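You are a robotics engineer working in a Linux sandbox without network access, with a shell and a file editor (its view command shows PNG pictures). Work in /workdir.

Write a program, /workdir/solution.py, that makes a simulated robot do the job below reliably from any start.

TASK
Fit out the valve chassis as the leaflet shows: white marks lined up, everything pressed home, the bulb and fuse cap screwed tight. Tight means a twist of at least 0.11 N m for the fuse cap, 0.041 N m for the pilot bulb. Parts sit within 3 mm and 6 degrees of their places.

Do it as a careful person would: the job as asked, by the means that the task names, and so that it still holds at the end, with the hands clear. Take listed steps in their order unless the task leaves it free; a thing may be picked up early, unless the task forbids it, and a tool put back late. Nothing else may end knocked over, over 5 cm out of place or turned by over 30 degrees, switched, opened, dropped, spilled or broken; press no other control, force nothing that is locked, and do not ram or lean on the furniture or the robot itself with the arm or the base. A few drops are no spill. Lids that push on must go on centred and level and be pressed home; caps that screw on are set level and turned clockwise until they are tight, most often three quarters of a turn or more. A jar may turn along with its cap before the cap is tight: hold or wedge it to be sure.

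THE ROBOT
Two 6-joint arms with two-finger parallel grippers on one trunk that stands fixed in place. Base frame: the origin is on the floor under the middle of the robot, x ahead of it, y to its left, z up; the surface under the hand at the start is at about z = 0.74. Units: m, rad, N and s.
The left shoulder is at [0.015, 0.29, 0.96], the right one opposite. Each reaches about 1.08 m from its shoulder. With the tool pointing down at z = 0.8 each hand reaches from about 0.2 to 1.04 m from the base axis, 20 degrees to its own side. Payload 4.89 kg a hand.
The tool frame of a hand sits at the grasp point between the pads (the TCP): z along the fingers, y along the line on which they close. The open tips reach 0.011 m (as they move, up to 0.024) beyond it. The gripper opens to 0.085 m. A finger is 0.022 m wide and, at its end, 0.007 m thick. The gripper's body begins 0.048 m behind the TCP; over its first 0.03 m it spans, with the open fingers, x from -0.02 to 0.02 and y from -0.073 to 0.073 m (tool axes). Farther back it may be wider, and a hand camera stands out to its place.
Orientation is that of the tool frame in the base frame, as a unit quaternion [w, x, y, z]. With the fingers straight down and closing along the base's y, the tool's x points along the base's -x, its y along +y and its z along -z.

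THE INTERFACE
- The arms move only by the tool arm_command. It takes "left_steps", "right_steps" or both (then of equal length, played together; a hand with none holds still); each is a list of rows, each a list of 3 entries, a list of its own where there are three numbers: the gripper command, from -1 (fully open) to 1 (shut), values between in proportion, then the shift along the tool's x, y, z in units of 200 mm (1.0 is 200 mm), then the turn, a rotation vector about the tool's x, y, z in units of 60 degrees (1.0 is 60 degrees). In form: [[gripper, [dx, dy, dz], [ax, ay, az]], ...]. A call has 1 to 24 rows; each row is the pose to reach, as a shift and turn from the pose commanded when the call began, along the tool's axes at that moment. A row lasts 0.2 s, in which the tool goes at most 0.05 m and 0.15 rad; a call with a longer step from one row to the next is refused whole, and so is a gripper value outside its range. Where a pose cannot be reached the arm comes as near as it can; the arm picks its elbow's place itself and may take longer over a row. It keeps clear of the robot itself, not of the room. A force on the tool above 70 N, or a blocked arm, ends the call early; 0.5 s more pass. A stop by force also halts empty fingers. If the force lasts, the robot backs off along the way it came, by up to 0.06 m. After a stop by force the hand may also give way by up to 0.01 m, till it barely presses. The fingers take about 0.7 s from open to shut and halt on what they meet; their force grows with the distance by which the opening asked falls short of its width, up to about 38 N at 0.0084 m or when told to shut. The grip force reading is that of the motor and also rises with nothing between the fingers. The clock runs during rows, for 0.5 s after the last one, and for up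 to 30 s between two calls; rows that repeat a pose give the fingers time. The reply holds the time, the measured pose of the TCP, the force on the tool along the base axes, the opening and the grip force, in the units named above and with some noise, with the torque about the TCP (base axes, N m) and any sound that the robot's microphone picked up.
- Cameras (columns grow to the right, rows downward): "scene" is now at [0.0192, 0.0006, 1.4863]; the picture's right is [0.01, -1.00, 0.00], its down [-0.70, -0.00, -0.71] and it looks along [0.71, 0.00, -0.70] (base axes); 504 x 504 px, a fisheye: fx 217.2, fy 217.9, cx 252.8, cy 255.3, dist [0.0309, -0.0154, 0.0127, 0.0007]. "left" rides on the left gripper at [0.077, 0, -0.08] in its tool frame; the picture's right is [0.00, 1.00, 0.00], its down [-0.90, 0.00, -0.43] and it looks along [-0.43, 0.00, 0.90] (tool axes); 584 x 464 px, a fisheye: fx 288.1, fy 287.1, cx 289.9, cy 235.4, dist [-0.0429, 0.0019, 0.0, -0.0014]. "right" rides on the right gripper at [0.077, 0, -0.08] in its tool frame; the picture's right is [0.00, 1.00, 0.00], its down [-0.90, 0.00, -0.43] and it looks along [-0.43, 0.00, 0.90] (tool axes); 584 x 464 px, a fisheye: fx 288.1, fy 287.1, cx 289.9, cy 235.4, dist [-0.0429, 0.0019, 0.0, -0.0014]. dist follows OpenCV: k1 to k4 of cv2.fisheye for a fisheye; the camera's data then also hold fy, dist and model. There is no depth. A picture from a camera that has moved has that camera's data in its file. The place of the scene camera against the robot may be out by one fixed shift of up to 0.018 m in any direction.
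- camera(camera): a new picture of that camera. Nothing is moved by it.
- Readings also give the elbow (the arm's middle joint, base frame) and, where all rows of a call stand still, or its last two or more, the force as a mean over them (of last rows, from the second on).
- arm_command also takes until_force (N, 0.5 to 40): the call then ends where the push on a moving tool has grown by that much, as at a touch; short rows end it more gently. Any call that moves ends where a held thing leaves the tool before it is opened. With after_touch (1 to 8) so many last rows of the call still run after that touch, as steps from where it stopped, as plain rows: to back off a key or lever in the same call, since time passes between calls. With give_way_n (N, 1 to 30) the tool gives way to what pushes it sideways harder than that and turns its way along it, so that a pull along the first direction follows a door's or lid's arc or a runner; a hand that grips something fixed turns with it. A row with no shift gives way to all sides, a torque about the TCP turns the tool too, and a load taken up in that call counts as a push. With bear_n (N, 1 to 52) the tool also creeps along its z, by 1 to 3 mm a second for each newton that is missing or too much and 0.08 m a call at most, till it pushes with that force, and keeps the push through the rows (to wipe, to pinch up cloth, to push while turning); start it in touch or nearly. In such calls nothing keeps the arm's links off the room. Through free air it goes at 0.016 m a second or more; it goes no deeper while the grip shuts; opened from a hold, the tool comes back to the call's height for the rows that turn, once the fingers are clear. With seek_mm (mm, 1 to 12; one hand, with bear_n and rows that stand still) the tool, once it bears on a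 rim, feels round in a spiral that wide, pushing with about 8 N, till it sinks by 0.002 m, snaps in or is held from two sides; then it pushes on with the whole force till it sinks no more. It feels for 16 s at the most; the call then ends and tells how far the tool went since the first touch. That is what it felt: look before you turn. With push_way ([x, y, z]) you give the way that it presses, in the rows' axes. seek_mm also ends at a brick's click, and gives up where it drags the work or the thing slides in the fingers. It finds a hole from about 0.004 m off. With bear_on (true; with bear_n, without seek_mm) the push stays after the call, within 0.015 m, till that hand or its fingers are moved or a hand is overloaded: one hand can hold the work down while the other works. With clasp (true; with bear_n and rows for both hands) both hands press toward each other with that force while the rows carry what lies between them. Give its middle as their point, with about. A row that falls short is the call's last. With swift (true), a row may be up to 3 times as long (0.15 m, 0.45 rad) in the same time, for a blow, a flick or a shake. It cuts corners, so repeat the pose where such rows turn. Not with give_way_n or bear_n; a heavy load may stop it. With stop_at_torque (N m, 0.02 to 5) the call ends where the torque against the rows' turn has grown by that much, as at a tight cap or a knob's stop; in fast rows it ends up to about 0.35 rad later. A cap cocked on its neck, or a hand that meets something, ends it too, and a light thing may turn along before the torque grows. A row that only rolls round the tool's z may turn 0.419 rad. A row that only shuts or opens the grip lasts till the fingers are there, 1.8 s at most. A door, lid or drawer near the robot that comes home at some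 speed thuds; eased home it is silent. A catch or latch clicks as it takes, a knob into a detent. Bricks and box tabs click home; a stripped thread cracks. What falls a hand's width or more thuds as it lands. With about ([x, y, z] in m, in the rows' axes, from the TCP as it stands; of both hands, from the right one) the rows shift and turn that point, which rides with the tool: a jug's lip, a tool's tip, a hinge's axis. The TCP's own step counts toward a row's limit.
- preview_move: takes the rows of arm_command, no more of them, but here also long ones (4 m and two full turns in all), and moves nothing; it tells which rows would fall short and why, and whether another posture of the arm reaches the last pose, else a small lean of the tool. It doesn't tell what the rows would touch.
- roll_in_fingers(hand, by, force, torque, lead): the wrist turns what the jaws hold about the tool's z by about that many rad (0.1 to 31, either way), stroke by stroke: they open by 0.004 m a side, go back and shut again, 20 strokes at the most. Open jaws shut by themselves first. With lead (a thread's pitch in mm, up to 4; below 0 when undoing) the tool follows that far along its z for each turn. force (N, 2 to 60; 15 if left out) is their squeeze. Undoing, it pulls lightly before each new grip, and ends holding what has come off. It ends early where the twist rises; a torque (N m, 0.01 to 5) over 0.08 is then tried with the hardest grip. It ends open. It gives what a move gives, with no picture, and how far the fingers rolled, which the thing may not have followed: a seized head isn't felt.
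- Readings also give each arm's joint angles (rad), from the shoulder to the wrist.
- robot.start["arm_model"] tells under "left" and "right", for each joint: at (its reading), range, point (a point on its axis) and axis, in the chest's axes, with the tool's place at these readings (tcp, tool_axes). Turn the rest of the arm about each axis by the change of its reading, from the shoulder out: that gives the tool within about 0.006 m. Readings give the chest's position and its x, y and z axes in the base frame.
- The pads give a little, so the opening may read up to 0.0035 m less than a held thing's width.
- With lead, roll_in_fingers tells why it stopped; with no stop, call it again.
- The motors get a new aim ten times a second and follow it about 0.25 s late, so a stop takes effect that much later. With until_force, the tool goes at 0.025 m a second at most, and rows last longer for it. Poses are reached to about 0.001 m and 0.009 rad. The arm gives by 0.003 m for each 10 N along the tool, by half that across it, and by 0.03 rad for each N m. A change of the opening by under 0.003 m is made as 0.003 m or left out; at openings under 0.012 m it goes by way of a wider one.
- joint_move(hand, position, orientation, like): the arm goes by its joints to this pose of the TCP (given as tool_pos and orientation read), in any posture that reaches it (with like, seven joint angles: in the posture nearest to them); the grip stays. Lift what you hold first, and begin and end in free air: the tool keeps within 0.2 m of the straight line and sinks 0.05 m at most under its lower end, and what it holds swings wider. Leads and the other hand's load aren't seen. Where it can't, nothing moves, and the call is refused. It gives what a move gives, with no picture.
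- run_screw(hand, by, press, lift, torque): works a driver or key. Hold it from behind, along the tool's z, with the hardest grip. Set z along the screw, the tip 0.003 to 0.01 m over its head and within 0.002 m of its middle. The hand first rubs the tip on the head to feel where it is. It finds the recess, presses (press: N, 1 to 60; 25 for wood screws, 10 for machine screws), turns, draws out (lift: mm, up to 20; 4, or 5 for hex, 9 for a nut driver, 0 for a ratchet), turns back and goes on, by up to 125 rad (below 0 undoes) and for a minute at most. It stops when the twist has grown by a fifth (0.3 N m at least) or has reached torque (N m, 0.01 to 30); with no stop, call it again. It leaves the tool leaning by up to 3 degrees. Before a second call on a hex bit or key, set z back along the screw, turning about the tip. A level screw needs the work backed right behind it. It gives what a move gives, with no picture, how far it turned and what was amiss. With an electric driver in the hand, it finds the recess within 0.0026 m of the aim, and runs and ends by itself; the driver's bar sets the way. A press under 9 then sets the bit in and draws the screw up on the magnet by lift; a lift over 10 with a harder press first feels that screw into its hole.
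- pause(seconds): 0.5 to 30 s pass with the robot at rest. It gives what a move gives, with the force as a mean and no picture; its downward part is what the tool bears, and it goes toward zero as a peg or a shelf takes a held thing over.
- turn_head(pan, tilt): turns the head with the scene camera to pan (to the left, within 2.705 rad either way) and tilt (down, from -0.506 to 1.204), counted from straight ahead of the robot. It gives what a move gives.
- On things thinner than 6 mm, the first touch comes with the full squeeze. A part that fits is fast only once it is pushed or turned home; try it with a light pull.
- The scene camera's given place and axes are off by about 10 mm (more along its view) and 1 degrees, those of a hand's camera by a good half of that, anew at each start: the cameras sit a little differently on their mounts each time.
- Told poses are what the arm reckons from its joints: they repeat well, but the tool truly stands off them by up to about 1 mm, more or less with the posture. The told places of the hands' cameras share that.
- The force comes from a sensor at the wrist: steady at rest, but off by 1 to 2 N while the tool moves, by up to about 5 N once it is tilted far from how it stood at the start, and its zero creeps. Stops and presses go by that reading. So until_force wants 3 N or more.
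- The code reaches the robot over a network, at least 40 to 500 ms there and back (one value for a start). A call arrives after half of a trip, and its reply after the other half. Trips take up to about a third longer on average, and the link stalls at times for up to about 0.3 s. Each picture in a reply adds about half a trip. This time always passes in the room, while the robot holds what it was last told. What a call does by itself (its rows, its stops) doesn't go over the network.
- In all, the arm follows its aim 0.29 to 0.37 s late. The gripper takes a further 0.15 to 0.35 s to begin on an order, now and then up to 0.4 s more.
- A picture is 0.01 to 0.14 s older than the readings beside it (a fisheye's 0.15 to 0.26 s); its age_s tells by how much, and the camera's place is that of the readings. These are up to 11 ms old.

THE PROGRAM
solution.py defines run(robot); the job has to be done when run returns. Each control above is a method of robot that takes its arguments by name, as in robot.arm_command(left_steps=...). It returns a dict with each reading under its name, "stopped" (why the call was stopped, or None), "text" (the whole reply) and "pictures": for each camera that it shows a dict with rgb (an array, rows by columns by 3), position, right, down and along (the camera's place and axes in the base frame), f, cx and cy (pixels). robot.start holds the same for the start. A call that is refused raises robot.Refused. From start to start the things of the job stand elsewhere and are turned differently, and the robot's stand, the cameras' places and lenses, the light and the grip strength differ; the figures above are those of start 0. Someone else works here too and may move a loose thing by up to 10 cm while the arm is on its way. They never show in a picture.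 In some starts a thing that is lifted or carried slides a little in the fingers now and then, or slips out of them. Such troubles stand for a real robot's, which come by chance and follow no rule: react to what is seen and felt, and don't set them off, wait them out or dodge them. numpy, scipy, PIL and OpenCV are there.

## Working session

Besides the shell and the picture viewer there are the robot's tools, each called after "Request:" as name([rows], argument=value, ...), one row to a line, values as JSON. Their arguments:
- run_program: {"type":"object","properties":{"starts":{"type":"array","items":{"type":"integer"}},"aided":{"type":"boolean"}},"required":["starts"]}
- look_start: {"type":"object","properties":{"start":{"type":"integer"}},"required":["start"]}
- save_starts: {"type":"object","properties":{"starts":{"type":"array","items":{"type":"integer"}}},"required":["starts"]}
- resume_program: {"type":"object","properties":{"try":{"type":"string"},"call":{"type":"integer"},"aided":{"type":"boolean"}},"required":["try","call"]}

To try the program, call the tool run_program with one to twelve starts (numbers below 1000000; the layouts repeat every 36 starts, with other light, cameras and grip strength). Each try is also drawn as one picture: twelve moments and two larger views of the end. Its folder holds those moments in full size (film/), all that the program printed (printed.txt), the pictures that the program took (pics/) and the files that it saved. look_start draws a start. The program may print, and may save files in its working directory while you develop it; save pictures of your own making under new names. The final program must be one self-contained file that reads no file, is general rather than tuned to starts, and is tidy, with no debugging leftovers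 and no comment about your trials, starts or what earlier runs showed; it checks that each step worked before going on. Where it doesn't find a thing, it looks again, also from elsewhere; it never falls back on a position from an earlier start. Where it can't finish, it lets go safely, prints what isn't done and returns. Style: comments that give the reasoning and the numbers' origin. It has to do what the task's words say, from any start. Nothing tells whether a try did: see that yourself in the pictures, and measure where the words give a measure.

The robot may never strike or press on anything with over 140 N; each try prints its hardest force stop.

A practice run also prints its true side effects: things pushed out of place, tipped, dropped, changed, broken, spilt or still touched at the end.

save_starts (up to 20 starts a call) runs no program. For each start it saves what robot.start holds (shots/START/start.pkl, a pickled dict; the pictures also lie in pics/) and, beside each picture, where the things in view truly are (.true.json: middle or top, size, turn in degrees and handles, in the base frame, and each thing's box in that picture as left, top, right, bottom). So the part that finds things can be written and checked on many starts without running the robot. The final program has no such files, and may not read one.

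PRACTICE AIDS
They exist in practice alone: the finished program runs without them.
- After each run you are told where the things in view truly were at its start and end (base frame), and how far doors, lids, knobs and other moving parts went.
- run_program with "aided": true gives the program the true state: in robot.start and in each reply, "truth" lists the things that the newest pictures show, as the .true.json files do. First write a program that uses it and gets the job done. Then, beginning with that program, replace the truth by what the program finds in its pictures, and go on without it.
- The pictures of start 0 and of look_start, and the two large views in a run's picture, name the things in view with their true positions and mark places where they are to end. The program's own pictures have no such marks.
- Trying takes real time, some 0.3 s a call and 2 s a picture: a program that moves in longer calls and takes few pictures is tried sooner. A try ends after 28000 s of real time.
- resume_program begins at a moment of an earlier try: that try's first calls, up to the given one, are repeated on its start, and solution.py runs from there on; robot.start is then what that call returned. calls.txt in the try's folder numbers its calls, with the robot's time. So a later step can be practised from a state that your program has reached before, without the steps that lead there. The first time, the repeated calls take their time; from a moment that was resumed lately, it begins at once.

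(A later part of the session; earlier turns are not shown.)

Request:
run_program(starts=[0,2], aided=true)

```text
start 0: the program ran to its end; ended at 521 s after 249 calls; force stops 0; side effects: none; picture: runs/018_start0/film.png
truly, at the start (base frame, m): valve chassis middle [0.783, -0.07, 0.787], turned -90.0 degrees; long fuse middle [0.707, -0.318, 0.76], turned -90.0 degrees; rectifier valve middle [0.944, 0.36, 0.758], turned 177.0 degrees; smoothing capacitor middle [0.656, 0.335, 0.755], turned 133.0 degrees; output valve middle [0.624, 0.24, 0.755], turned 124.0 degrees; output valve middle [0.926, -0.069, 0.755], turned 142.0 degrees; small valve middle [0.761, 0.385, 0.754], turned -72.0 degrees; small valve middle [0.623, 0.14, 0.754], turned -70.0 degrees; small valve middle [0.617, 0.042, 0.754], turned 48.0 degrees; coil module middle [0.925, 0.229, 0.756], turned 70.0 degrees; coil module middle [0.932, 0.096, 0.756], turned 123.0 degrees; screening can middle [0.644, -0.154, 0.759], turned -68.0 degrees; screening can middle [0.65, -0.355, 0.759], turned 72.0 degrees; screening can middle [0.709, -0.439, 0.775], turned -14.0 degrees; pilot bulb middle [0.756, -0.265, 0.746], turned -2.0 degrees; fuse cap middle [0.926, -0.123, 0.75], turned -156.0 degrees
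truly, at the end (base frame, m): valve chassis middle [0.783, -0.07, 0.787], turned -90.0 degrees; rectifier valve middle [0.944, 0.36, 0.758], turned 177.0 degrees; smoothing capacitor middle [0.656, 0.335, 0.755], turned 133.0 degrees; output valve middle [0.624, 0.24, 0.755], turned 124.0 degrees; output valve middle [0.926, -0.069, 0.755], turned 142.0 degrees; small valve middle [0.761, 0.385, 0.754], turned -72.0 degrees; small valve middle [0.623, 0.14, 0.754], turned -70.0 degrees; small valve middle [0.617, 0.042, 0.754], turned 48.0 degrees; coil module middle [0.925, 0.229, 0.756], turned 70.0 degrees; coil module middle [0.932, 0.096, 0.756], turned 123.0 degrees; screening can middle [0.644, -0.154, 0.759], turned -68.0 degrees; screening can middle [0.65, -0.355, 0.759], turned 72.0 degrees; screening can middle [0.714, -0.438, 0.775], turned 16.0 degrees; pilot bulb middle [0.756, -0.265, 0.746], turned -2.0 degrees; fuse cap middle [0.717, 0.058, 0.804], turned -97.0 degrees; bulb hood middle [0.896, -0.35, 0.75], turned 179.0 degrees
 0 <[-0.2, 0.2, 48.9] z[-0.004, -0.001, -1.0]> F [-0.1 -0.8  1.4]
touch0 h0.3 F [-0.6 -0.7  1.2] Mz 0.020 w6.0 []
0.3:3 0.3:7 0.3:8
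top 72.1 [([0.717, 0.058, 0.796], 75.0, 0, [0.78, 0.812])] [0.717 0.058] 172.2
fuse cap right lean 1 <[0.7, 0.0, 32.6] z[-0.013, -0.001, -1.0]> F [ 0.1 -1.9  0.4]
touch0 h3.0 F [ 0.1 -0.7  0.4] Mz 0.020 w18.8 []
roll -0.059 1.449 t290.7 h2.6 w28.8  ['fingers rolled: 1.501', 'strokes: 2'] [([0.716, 0.058, 0.796], 75.0, 0, [0.78, 0.812]), ([0.717, 0.058, 0.807], -162.0, 0, [0.796, 0.817])]
roll -0.063 1.436 t301.6 h2.0 w29.3  ['fingers rolled: 1.501', 'strokes: 2'] [([0.716, 0.058, 0.796], 75.0, 0, [0.78, 0.812]), ([0.717, 0.058, 0.806], 111.0, 0, [0.796, 0.817])]
roll -0.056 1.443 t312.7 h1.2 w29.3  ['fingers rolled: 1.501', 'strokes: 2'] [([0.716, 0.058, 0.796], 75.0, 0, [0.78, 0.812]), ([0.717, 0.058, 0.806], 25.0, 0, [0.795, 0.816])]
roll -0.056 1.436 t323.4 h0.9 w29.5  ['fingers rolled: 1.501', 'strokes: 2'] [([0.716, 0.058, 0.796], 75.0, 0, [0.78, 0.812]), ([0.717, 0.058, 0.805], -61.0, 0, [0.795, 0.816])]
roll -0.054 1.443 t334.4 h0.9 w29.5  ['fingers rolled: 1.501', 'strokes: 2'] [([0.716, 0.058, 0.796], 75.0, 0, [0.78, 0.812]), ([0.717, 0.058, 0.805], -146.0, 0, [0.795, 0.816])]
roll -0.051 1.443 t345.4 h0.6 w29.5  ['fingers rolled: 1.501', 'strokes: 2'] [([0.716, 0.058, 0.796], 75.0, 0, [0.78, 0.812]), ([0.717, 0.058, 0.805], 128.0, 0, [0.794, 0.815])]
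roll -0.058 1.442 t356.3 h0.5 w29.3  ['fingers rolled: 1.501', 'strokes: 2'] [([0.716, 0.058, 0.796], 75.0, 0, [0.78, 0.812]), ([0.717, 0.058, 0.804], 43.0, 0, [0.794, 0.815])]
roll -0.056 1.449 t366.9 h0.1 w28.8  ['fingers rolled: 1.501', 'strokes: 2'] [([0.716, 0.058, 0.796], 75.0, 0, [0.78, 0.812]), ([0.717, 0.058, 0.804], -43.0, 0, [0.794, 0.815])]
roll -0.065 0.075 t383.5 h-0.1 w28.8  STOP the twist at the wrist rose to the torque asked for ['fingers rolled: 0.75', 'strokes: 2', 'stopped: the twist at the wrist rose to the torque asked for'] [([0.716, 0.058, 0.796], 75.0, 0, [0.78, 0.812]), ([0.717, 0.058, 0.804], -86.0, 0, [0.793, 0.814])]
-0.010 0.050 0.080 0.050 0.070 0.110 0.100 0.100 0.090 0.110 0.090 0.100 0.130 0.130
top 74.7 [([0.716, 0.058, 0.796], 75.0, 0, [0.78, 0.812]), ([0.717, 0.058, 0.804], -97.0, 0, [0.793, 0.814])] [0.717 0.058] 438.9
tuning knob right lean 0 <[-0.5, 0.1, 30.2] z[0.002, -0.001, -1.0]> F [ 0.6 -0.5  0. ]
touch0 h1.6 F [ 0.5 -0.3  1.1] Mz 0.040 w33.2 []
1.4:3 1.2:7 1.0:9 0.9:12 0.8:16 0.7:18 -0.4:21S
top 62.3 [] [ 0.717 -0.194] 516.5

start 2: the program crashed; ended at 278 s after 128 calls; force stops 0; side effects: wj lamp is still touched; picture: runs/018_start2/film.png
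truly, at the start (base frame, m): valve chassis middle [0.783, -0.02, 0.787], turned -90.0 degrees; long fuse middle [0.707, -0.268, 0.76], turned -90.0 degrees; rectifier valve middle [0.958, 0.03, 0.758], turned -68.0 degrees; smoothing capacitor middle [0.627, 0.135, 0.756], turned -163.0 degrees; output valve middle [0.649, 0.426, 0.755], turned 112.0 degrees; output valve middle [0.819, 0.464, 0.755], turned 14.0 degrees; small valve middle [0.949, 0.141, 0.754], turned 31.0 degrees; small valve middle [0.61, -0.046, 0.754], turned -150.0 degrees; small valve middle [0.625, 0.047, 0.754], turned 63.0 degrees; coil module middle [0.976, 0.37, 0.756], turned 46.0 degrees; coil module middle [0.612, 0.271, 0.756], turned -83.0 degrees; screening can middle [0.641, -0.331, 0.766], turned 129.0 degrees; screening can middle [0.678, -0.478, 0.759], turned -57.0 degrees; screening can middle [0.782, -0.232, 0.774], turned 82.0 degrees; pilot bulb middle [0.655, -0.195, 0.746], turned 170.0 degrees; fuse cap middle [0.693, -0.398, 0.766], turned 143.0 degrees
truly, at the end (base frame, m): valve chassis middle [0.783, -0.02, 0.787], turned -90.0 degrees; smoothing capacitor middle [0.627, 0.135, 0.756], turned -163.0 degrees; output valve middle [0.649, 0.426, 0.755], turned 112.0 degrees; output valve middle [0.819, 0.464, 0.755], turned 14.0 degrees; small valve middle [0.61, -0.046, 0.754], turned -150.0 degrees; small valve middle [0.625, 0.047, 0.754], turned 63.0 degrees; coil module middle [0.976, 0.37, 0.756], turned 46.0 degrees; coil module middle [0.612, 0.271, 0.756], turned -83.0 degrees; screening can middle [0.641, -0.331, 0.766], turned 128.0 degrees; screening can middle [0.678, -0.478, 0.759], turned -57.0 degrees; screening can middle [0.782, -0.232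, 0.774], turned 81.0 degrees; pilot bulb middle [0.717, 0.048, 0.801], turned -104.0 degrees; fuse cap middle [0.693, -0.398, 0.766], turned 143.0 degrees; bulb hood middle [0.883, -0.231, 0.75], turned -145.0 degrees; small knob middle [0.919, -0.305, 0.749], turned 24.0 degrees; small knob middle [0.886, -0.466, 0.749], turned -37.0 degrees
survey 65.7 19 <[783.3, -20.1, 740.0] z[0.0, 0.0, 1.0]>
bulb right lean 0 <[-0.1, -0.1, 42.0] z[-0.004, 0.001, -1.0]> F [-0.3  0.   0. ]
touch0 h4.6 F [-0.5 -0.4  0.4] Mz 0.020 w11.5 []
roll -0.08 1.426 t174.5 h4.1 w18.4  ['fingers rolled: 1.501', 'strokes: 2'] [([0.717, 0.048, 0.804], 169.0, 0, [0.79, 0.817])]
roll -0.08 1.424 t184.5 h4.0 w18.4  ['fingers rolled: 1.501', 'strokes: 2'] [([0.717, 0.048, 0.803], 83.0, 0, [0.79, 0.817])]
roll -0.084 1.424 t194.4 h3.6 w18.4  ['fingers rolled: 1.501', 'strokes: 2'] [([0.717, 0.048, 0.803], -4.0, 0, [0.789, 0.816])]
roll -0.084 1.421 t204.4 h3.5 w18.4  ['fingers rolled: 1.501', 'strokes: 2'] [([0.717, 0.048, 0.802], -90.0, 0, [0.789, 0.816])]
roll -0.08 1.419 t214.8 h3.4 w18.4  ['fingers rolled: 1.501', 'strokes: 2'] [([0.717, 0.048, 0.802], -176.0, 0, [0.789, 0.816])]
roll -0.079 1.426 t224.9 h3.3 w18.4  ['fingers rolled: 1.501', 'strokes: 2'] [([0.717, 0.048, 0.802], 98.0, 0, [0.788, 0.815])]
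roll -0.08 1.415 t234.8 h3.0 w18.4  ['fingers rolled: 1.501', 'strokes: 2'] [([0.717, 0.048, 0.801], 13.0, 0, [0.788, 0.815])]
roll -0.079 1.422 t244.8 h2.7 w18.4  ['fingers rolled: 1.501', 'strokes: 2'] [([0.717, 0.048, 0.801], -73.0, 0, [0.787, 0.814])]
roll -0.073 0.347 t259.8 h2.7 w18.4  STOP the twist at the wrist rose to the torque asked for ['fingers rolled: 0.332', 'strokes: 2', 'stopped: the twist at the wrist rose to the torque asked for'] [([0.717, 0.048, 0.801], -99.0, 0, [0.787, 0.814])]
Traceback (most recent call last):
  File "solution.py", line 30, in run
    c.stay(h,3); o.append('%.3f%s'%(h.torque[2],'C'*('crack' in c.reply['text']))); c.play({h:(h.aim@spin(Z,0.02))[None]}); o[-1]+='C'*('crack' in c.reply['text'])
                                                                                    ~~~~~~^^^^^^^^^^^^^^^^^^^^^^^^^^^^^^^^
  File "/workdir/src/60_moving.py", line 134, in play
    self.notice_losses()
    ~~~~~~~~~~~~~~~~~~^^
  File "/workdir/src/60_moving.py", line 148, in notice_losses
    raise Trouble(f"the {name} left the {hand.name} hand")
core.Trouble: the bulb left the right hand
```

```bash
cd /workdir; tail -8 runs/018_start2/log.txt | cut -c1-260; grep -n "touch0" -B4 runs/018_start2/log.txt | cut -c1-200; grep -n "twist at" -A12 runs/018_start0/log.txt | cut -c1-200 | head -20; ls runs/018_start0/rec runs/018_start2/rec | tr '\n' ' '; grep -n "roll_in" runs/018_start0/calls.txt | head -3;  grep -n "roll_in" runs/018_start0/calls.txt | tail -2; grep -n "roll_in" runs/018_start2/calls.txt | tail -2
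```

```text
112 t269.5 4   r p[716.9, 47.7, 834.1] F[-0.7, -0.7, 3.6] M[-0.01, 0.04, 0.06] w10.1 g38
113 t270.5 1   r p[716.9, 47.8, 834.1] F[-0.9, -1.0, 3.4] M[0.04, -0.03, 0.06] w9.7 g37
114 t272.0 4   r p[717.0, 47.8, 834.2] F[-0.8, -0.8, 3.4] M[0.01, 0.02, 0.0] w9.7 g38
115 t272.9 1   r p[717.0, 47.8, 834.3] F[-1.0, -1.1, 3.6] M[0.06, -0.03, 0.07] w9.7 g38
116 t274.4 4   r p[717.0, 47.8, 834.5] F[-0.9, -0.7, 3.5] M[0.02, -0.02, 0.08] w9.4 g38
117 t275.4 1   r p[716.9, 47.9, 835.4] F[-1.8, -1.2, 5.5] M[0.0, -0.04, 0.05] w8.3 g37
118 t276.9 4   r p[716.9, 48.0, 835.5] F[-1.7, -1.1, 5.7] M[-0.01, -0.01, 0.06] w8.3 g38
119 t277.8 1   r p[717.2, 48.1, 837.6] F[-0.9, 0.8, 9.1] M[0.04, -0.05, 0.01] w0.0 g28
131-86 t163.8 3   r p[716.5, 47.9, 841.3] F[-0.3, 0.0, 0.0] M[0.0, -0.04, 0.01] w11.5 g38
132-bulb right lean 0 <[-0.1, -0.1, 42.0] z[-0.004, 0.001, -1.0]> F [-0.3  0.   0. ]
133-87 t164.9 2   r p[716.6, 48.0, 840.4] F[-0.1, 0.0, -0.1] M[0.0, -0.03, 0.01] w11.5 g38
134-88 t167.2 18 {'until_force': 4}  r p[716.9, 47.9, 833.9] F[-0.5, -0.4, 0.4] M[0.04, -0.06, 0.02] w11.5 g38 STOP stopped in row 8 (right hand): the force on the tool changed by as much as was asked
135:touch0 h4.6 F [-0.5 -0.4  0.4] Mz 0.020 w11.5 []
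249:roll -0.065 0.075 t383.5 h-0.1 w28.8  STOP the twist at the wrist rose to the torque asked for ['fingers rolled: 0.75', 'strokes: 2', 'stopped: the twist at the wrist rose to the torque asked for'
250-159 t385.3 3   r p[717.1, 57.9, 826.3] F[-1.0, -0.8, 0.1] M[0.17, -0.14, 0.02] w28.8 g0
251-160 t386.8 1   r p[717.1, 58.0, 826.4] F[-0.8, -0.2, 0.2] M[0.15, -0.06, 0.0] w19.2 g38
252-161 t388.5 4   r p[717.1, 57.9, 826.3] F[-1.2, -0.9, 0.2] M[0.24, -0.03, -0.01] w19.2 g38
253-162 t389.6 1   r p[717.1, 58.0, 826.3] F[-0.9, -0.5, 0.0] M[0.22, -0.1, 0.13] w19.2 g38
254-163 t391.3 4   r p[717.0, 58.0, 826.2] F[-1.1, -0.9, -0.4] M[0.25, -0.05, 0.05] w19.2 g38
255-164 t392.4 1   r p[717.0, 57.9, 826.2] F[-1.1, -0.9, 0.0] M[0.13, -0.14, 0.13] w19.2 g38
256-165 t394.1 4   r p[716.9, 57.9, 826.2] F[-1.5, -1.0, -0.2] M[0.19, -0.16, 0.08] w19.2 g38
257-166 t395.2 1   r p[716.9, 57.8, 826.1] F[0.0, -0.5, 0.0] M[0.1, -0.07, 0.16] w19.2 g38
258-167 t396.9 4   r p[716.9, 57.9, 826.1] F[-0.8, -1.1, 0.5] M[0.15, -0.08, 0.05] w19.2 g38
259-168 t398.0 1   r p[716.9, 57.9, 826.1] F[0.2, -0.3, 0.5] M[0.08, 0.06, 0.16] w19.2 g38
260-169 t399.7 4   r p[717.0, 57.8, 826.0] F[0.1, -0.2, -0.1] M[0.09, -0.06, 0.07] w19.2 g38
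261-170 t400.8 1   r p[716.9, 57.9, 826.0] F[0.3, 0.1, -0.1] M[0.16, 0.02, 0.16] w19.2 g38
runs/018_start0/rec: 0016_calibrate.pkl 0029_calibrate.pkl 0050_find_missing.pkl 0050_state.pkl 0053_refresh.pkl 0055_located.pkl 0055_refresh.pkl 0068_grip_in.pkl 0068_state.pkl 0075_state.pkl 0088_fitted.pkl 0088_state.pkl 0090_refresh.pkl 0092_located.pkl 0092_refresh.pkl 0105_grip_in.pkl 0107_hole_contrast.pkl 0121_grip_in.pkl 0135_grip_in.pkl 0135_state.pkl 0141_state.pkl 0198_fitted.pkl 0198_state.pkl 0200_refresh.pkl 0202_located.pkl 0202_refresh.pkl 0215_grip_in.pkl 0217_hole_contrast.pkl 0217_state.pkl 0223_state.pkl 0240_fitted.pkl 0240_state.pkl  runs/018_start2/rec: 0016_calibrate.pkl 0029_calibrate.pkl 0050_find_missing.pkl 0050_state.pkl 0052_refresh.pkl 0054_located.pkl 0054_refresh.pkl 0067_grip_in.pkl 0081_grip_in.pkl 0081_state.pkl 0088_state.pkl 142:142 290.7 s roll_in_fingers
145:145 301.6 s roll_in_fingers
148:148 312.7 s roll_in_fingers
163:163 366.9 s roll_in_fingers
166:166 383.5 s roll_in_fingers
110:110 244.8 s roll_in_fingers
113:113 259.8 s roll_in_fingers
```

```bash
cd /workdir; cp solution.py dev/old3.py; cat > solution.py <<'E'
import numpy as np
def run(robot):
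    s=robot.start; bulb=s['right_width']<0.022; name='pilot bulb' if bulb else 'fuse cap'
    def yaw():
        return [(t['yaw'],t['foot_top_z']) for t in robot.camera(camera='right')['truth'] if t['name']==name]
    g=1-2*s['right_width']/0.085
    if bulb: robot.arm_command(right_steps=[[g,[0,0,0.03],[0,0,0]]]*2)
    print(yaw())
    for tq in ((0.05,0.06,0.07,0.08,0.1,0.13,0.17,0.22,0.3) if bulb else (0.14,0.17,0.2,0.25,0.3,0.4,0.55)):
        r=robot.roll_in_fingers(hand='right',by=1.2,force=15,torque=tq,lead=1.5)
        print(tq,'q%.2f'%r['right_joint angles'][-1],'%.0f'%r['time'],[l[:48] for l in r['text'].split('\n') if l.startswith(('fingers','heard','stopped:','strokes'))],yaw())
        back=-r['right_joint angles'][-1]/np.radians(60); g=1-2*r['right_width']/0.085
        robot.arm_command(right_steps=[[g,[0,0,0],[0,0,back*k/5]] for k in range(1,6)])
E
```

```text
(no output)
```

Request:
resume_program(try="018_start0", call=166, aided=true)

```text
start 0: the program ran to its end; ended at 492 s after 22 calls; force stops 0; side effects: none; picture: runs/019_start0/film.png
truly, at the start (base frame, m): valve chassis middle [0.783, -0.07, 0.787], turned -90.0 degrees; long fuse middle [0.707, -0.318, 0.76], turned -90.0 degrees; rectifier valve middle [0.944, 0.36, 0.758], turned 177.0 degrees; smoothing capacitor middle [0.656, 0.335, 0.755], turned 133.0 degrees; output valve middle [0.624, 0.24, 0.755], turned 124.0 degrees; output valve middle [0.926, -0.069, 0.755], turned 142.0 degrees; small valve middle [0.761, 0.385, 0.754], turned -72.0 degrees; small valve middle [0.623, 0.14, 0.754], turned -70.0 degrees; small valve middle [0.617, 0.042, 0.754], turned 48.0 degrees; coil module middle [0.925, 0.229, 0.756], turned 70.0 degrees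; coil module middle [0.932, 0.096, 0.756], turned 123.0 degrees; screening can middle [0.644, -0.154, 0.759], turned -68.0 degrees; screening can middle [0.65, -0.355, 0.759], turned 72.0 degrees; screening can middle [0.709, -0.439, 0.775], turned -14.0 degrees; pilot bulb middle [0.756, -0.265, 0.746], turned -2.0 degrees; fuse cap middle [0.926, -0.123, 0.75], turned -156.0 degrees
truly, at the end (base frame, m): valve chassis middle [0.783, -0.07, 0.787], turned -90.0 degrees; long fuse middle [0.716, 0.058, 0.796], turned 74.0 degrees; rectifier valve middle [0.944, 0.36, 0.758], turned 177.0 degrees; smoothing capacitor middle [0.656, 0.335, 0.755], turned 133.0 degrees; output valve middle [0.624, 0.24, 0.755], turned 124.0 degrees; output valve middle [0.926, -0.069, 0.755], turned 142.0 degrees; small valve middle [0.761, 0.385, 0.754], turned -72.0 degrees; small valve middle [0.623, 0.14, 0.754], turned -70.0 degrees; small valve middle [0.617, 0.042, 0.754], turned 48.0 degrees; coil module middle [0.925, 0.229, 0.756], turned 70.0 degrees; coil module middle [0.932, 0.096, 0.756], turned 123.0 degrees; screening can middle [0.644, -0.154, 0.759], turned -68.0 degrees; screening can middle [0.65, -0.355, 0.759], turned 72.0 degrees; screening can middle [0.714, -0.438, 0.775], turned 16.0 degrees; fuse cap middle [0.717, 0.058, 0.804], turned -126.0 degrees; bulb hood middle [0.896, -0.35, 0.75], turned 179.0 degrees
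[(-86.0, [0.793, 0.814])]
0.14 q0.12 396 ['fingers rolled: 0.0', 'strokes: 2', 'stopped: the twist at the wrist rose to the torq'] [(-90.0, [0.793, 0.814])]
0.17 q0.08 411 ['fingers rolled: 0.0', 'strokes: 2', 'stopped: the twist at the wrist rose to the torq'] [(-89.0, [0.793, 0.814])]
0.2 q0.10 426 ['fingers rolled: 0.0', 'strokes: 2', 'stopped: the twist at the wrist rose to the torq'] [(-90.0, [0.793, 0.814])]
0.25 q0.17 441 ['fingers rolled: 0.0', 'strokes: 2', 'stopped: the twist at the wrist rose to the torq'] [(-94.0, [0.793, 0.814])]
0.3 q0.35 458 ['fingers rolled: 0.262', 'strokes: 2', 'stopped: the twist at the wrist rose to the torq'] [(-102.0, [0.793, 0.814])]
0.4 q1.33 478 ['fingers rolled: 1.204', 'strokes: 2'] [(-124.0, [0.793, 0.814])]
0.55 q1.20 490 ['fingers rolled: 1.204', 'strokes: 2'] [(-126.0, [0.793, 0.814])]
```

Request:
resume_program(try="018_start2", call=110, aided=true)

```text
start 2: the program ran to its end; ended at 374 s after 29 calls; force stops 0; side effects: none; picture: runs/020_start2/film.png
truly, at the start (base frame, m): valve chassis middle [0.783, -0.02, 0.787], turned -90.0 degrees; long fuse middle [0.707, -0.268, 0.76], turned -90.0 degrees; rectifier valve middle [0.958, 0.03, 0.758], turned -68.0 degrees; smoothing capacitor middle [0.627, 0.135, 0.756], turned -163.0 degrees; output valve middle [0.649, 0.426, 0.755], turned 112.0 degrees; output valve middle [0.819, 0.464, 0.755], turned 14.0 degrees; small valve middle [0.949, 0.141, 0.754], turned 31.0 degrees; small valve middle [0.61, -0.046, 0.754], turned -150.0 degrees; small valve middle [0.625, 0.047, 0.754], turned 63.0 degrees; coil module middle [0.976, 0.37, 0.756], turned 46.0 degrees; coil module middle [0.612, 0.271, 0.756], turned -83.0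 degrees; screening can middle [0.641, -0.331, 0.766], turned 129.0 degrees; screening can middle [0.678, -0.478, 0.759], turned -57.0 degrees; screening can middle [0.782, -0.232, 0.774], turned 82.0 degrees; pilot bulb middle [0.655, -0.195, 0.746], turned 170.0 degrees; fuse cap middle [0.693, -0.398, 0.766], turned 143.0 degrees
truly, at the end (base frame, m): valve chassis middle [0.783, -0.02, 0.787], turned -90.0 degrees; long fuse middle [0.707, -0.268, 0.76], turned -90.0 degrees; rectifier valve middle [0.958, 0.03, 0.758], turned -68.0 degrees; smoothing capacitor middle [0.627, 0.135, 0.756], turned -163.0 degrees; output valve middle [0.649, 0.426, 0.755], turned 112.0 degrees; output valve middle [0.819, 0.464, 0.755], turned 14.0 degrees; small valve middle [0.949, 0.141, 0.754], turned 31.0 degrees; small valve middle [0.61, -0.046, 0.754], turned -150.0 degrees; small valve middle [0.625, 0.047, 0.754], turned 63.0 degrees; coil module middle [0.976, 0.37, 0.756], turned 46.0 degrees; coil module middle [0.612, 0.271, 0.756], turned -83.0 degrees; screening can middle [0.641, -0.331, 0.766], turned 128.0 degrees; screening can middle [0.678, -0.478, 0.759], turned -57.0 degrees; screening can middle [0.782, -0.232, 0.774], turned 81.0 degrees; pilot bulb middle [0.717, 0.048, 0.801], turned -105.0 degrees; fuse cap middle [0.693, -0.398, 0.766], turned 143.0 degrees
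[(-73.0, [0.787, 0.814])]
0.05 q1.97 260 ['fingers rolled: 0.436', 'strokes: 2', 'stopped: the twist at the wrist rose to the torq'] [(-105.0, [0.787, 0.814])]
0.06 q0.05 274 ['fingers rolled: 0.017', 'strokes: 2', 'stopped: the twist at the wrist rose to the torq'] [(-103.0, [0.787, 0.814])]
0.07 q0.10 288 ['fingers rolled: 0.017', 'strokes: 2', 'stopped: the twist at the wrist rose to the torq'] [(-103.0, [0.787, 0.814])]
0.08 q0.16 302 ['fingers rolled: 0.122', 'strokes: 2', 'stopped: the twist at the wrist rose to the torq'] [(-102.0, [0.787, 0.814])]
0.1 q0.15 316 ['fingers rolled: 0.017', 'strokes: 2', 'stopped: the twist at the wrist rose to the torq'] [(-103.0, [0.787, 0.814])]
0.13 q0.15 330 ['fingers rolled: 0.017', 'strokes: 2', 'stopped: the twist at the wrist rose to the torq'] [(-103.0, [0.787, 0.814])]
0.17 q0.20 344 ['fingers rolled: 0.122', 'strokes: 2', 'stopped: the twist at the wrist rose to the torq'] [(-102.0, [0.787, 0.814])]
0.22 q0.55 362 ['fingers rolled: 0.96', 'strokes: 2', 'stopped: the twist at the wrist rose to the torq'] [(-104.0, [0.787, 0.814])]
0.3 q1.20 372 ['fingers rolled: 1.204', 'strokes: 2'] [(-105.0, [0.787, 0.814])]
```

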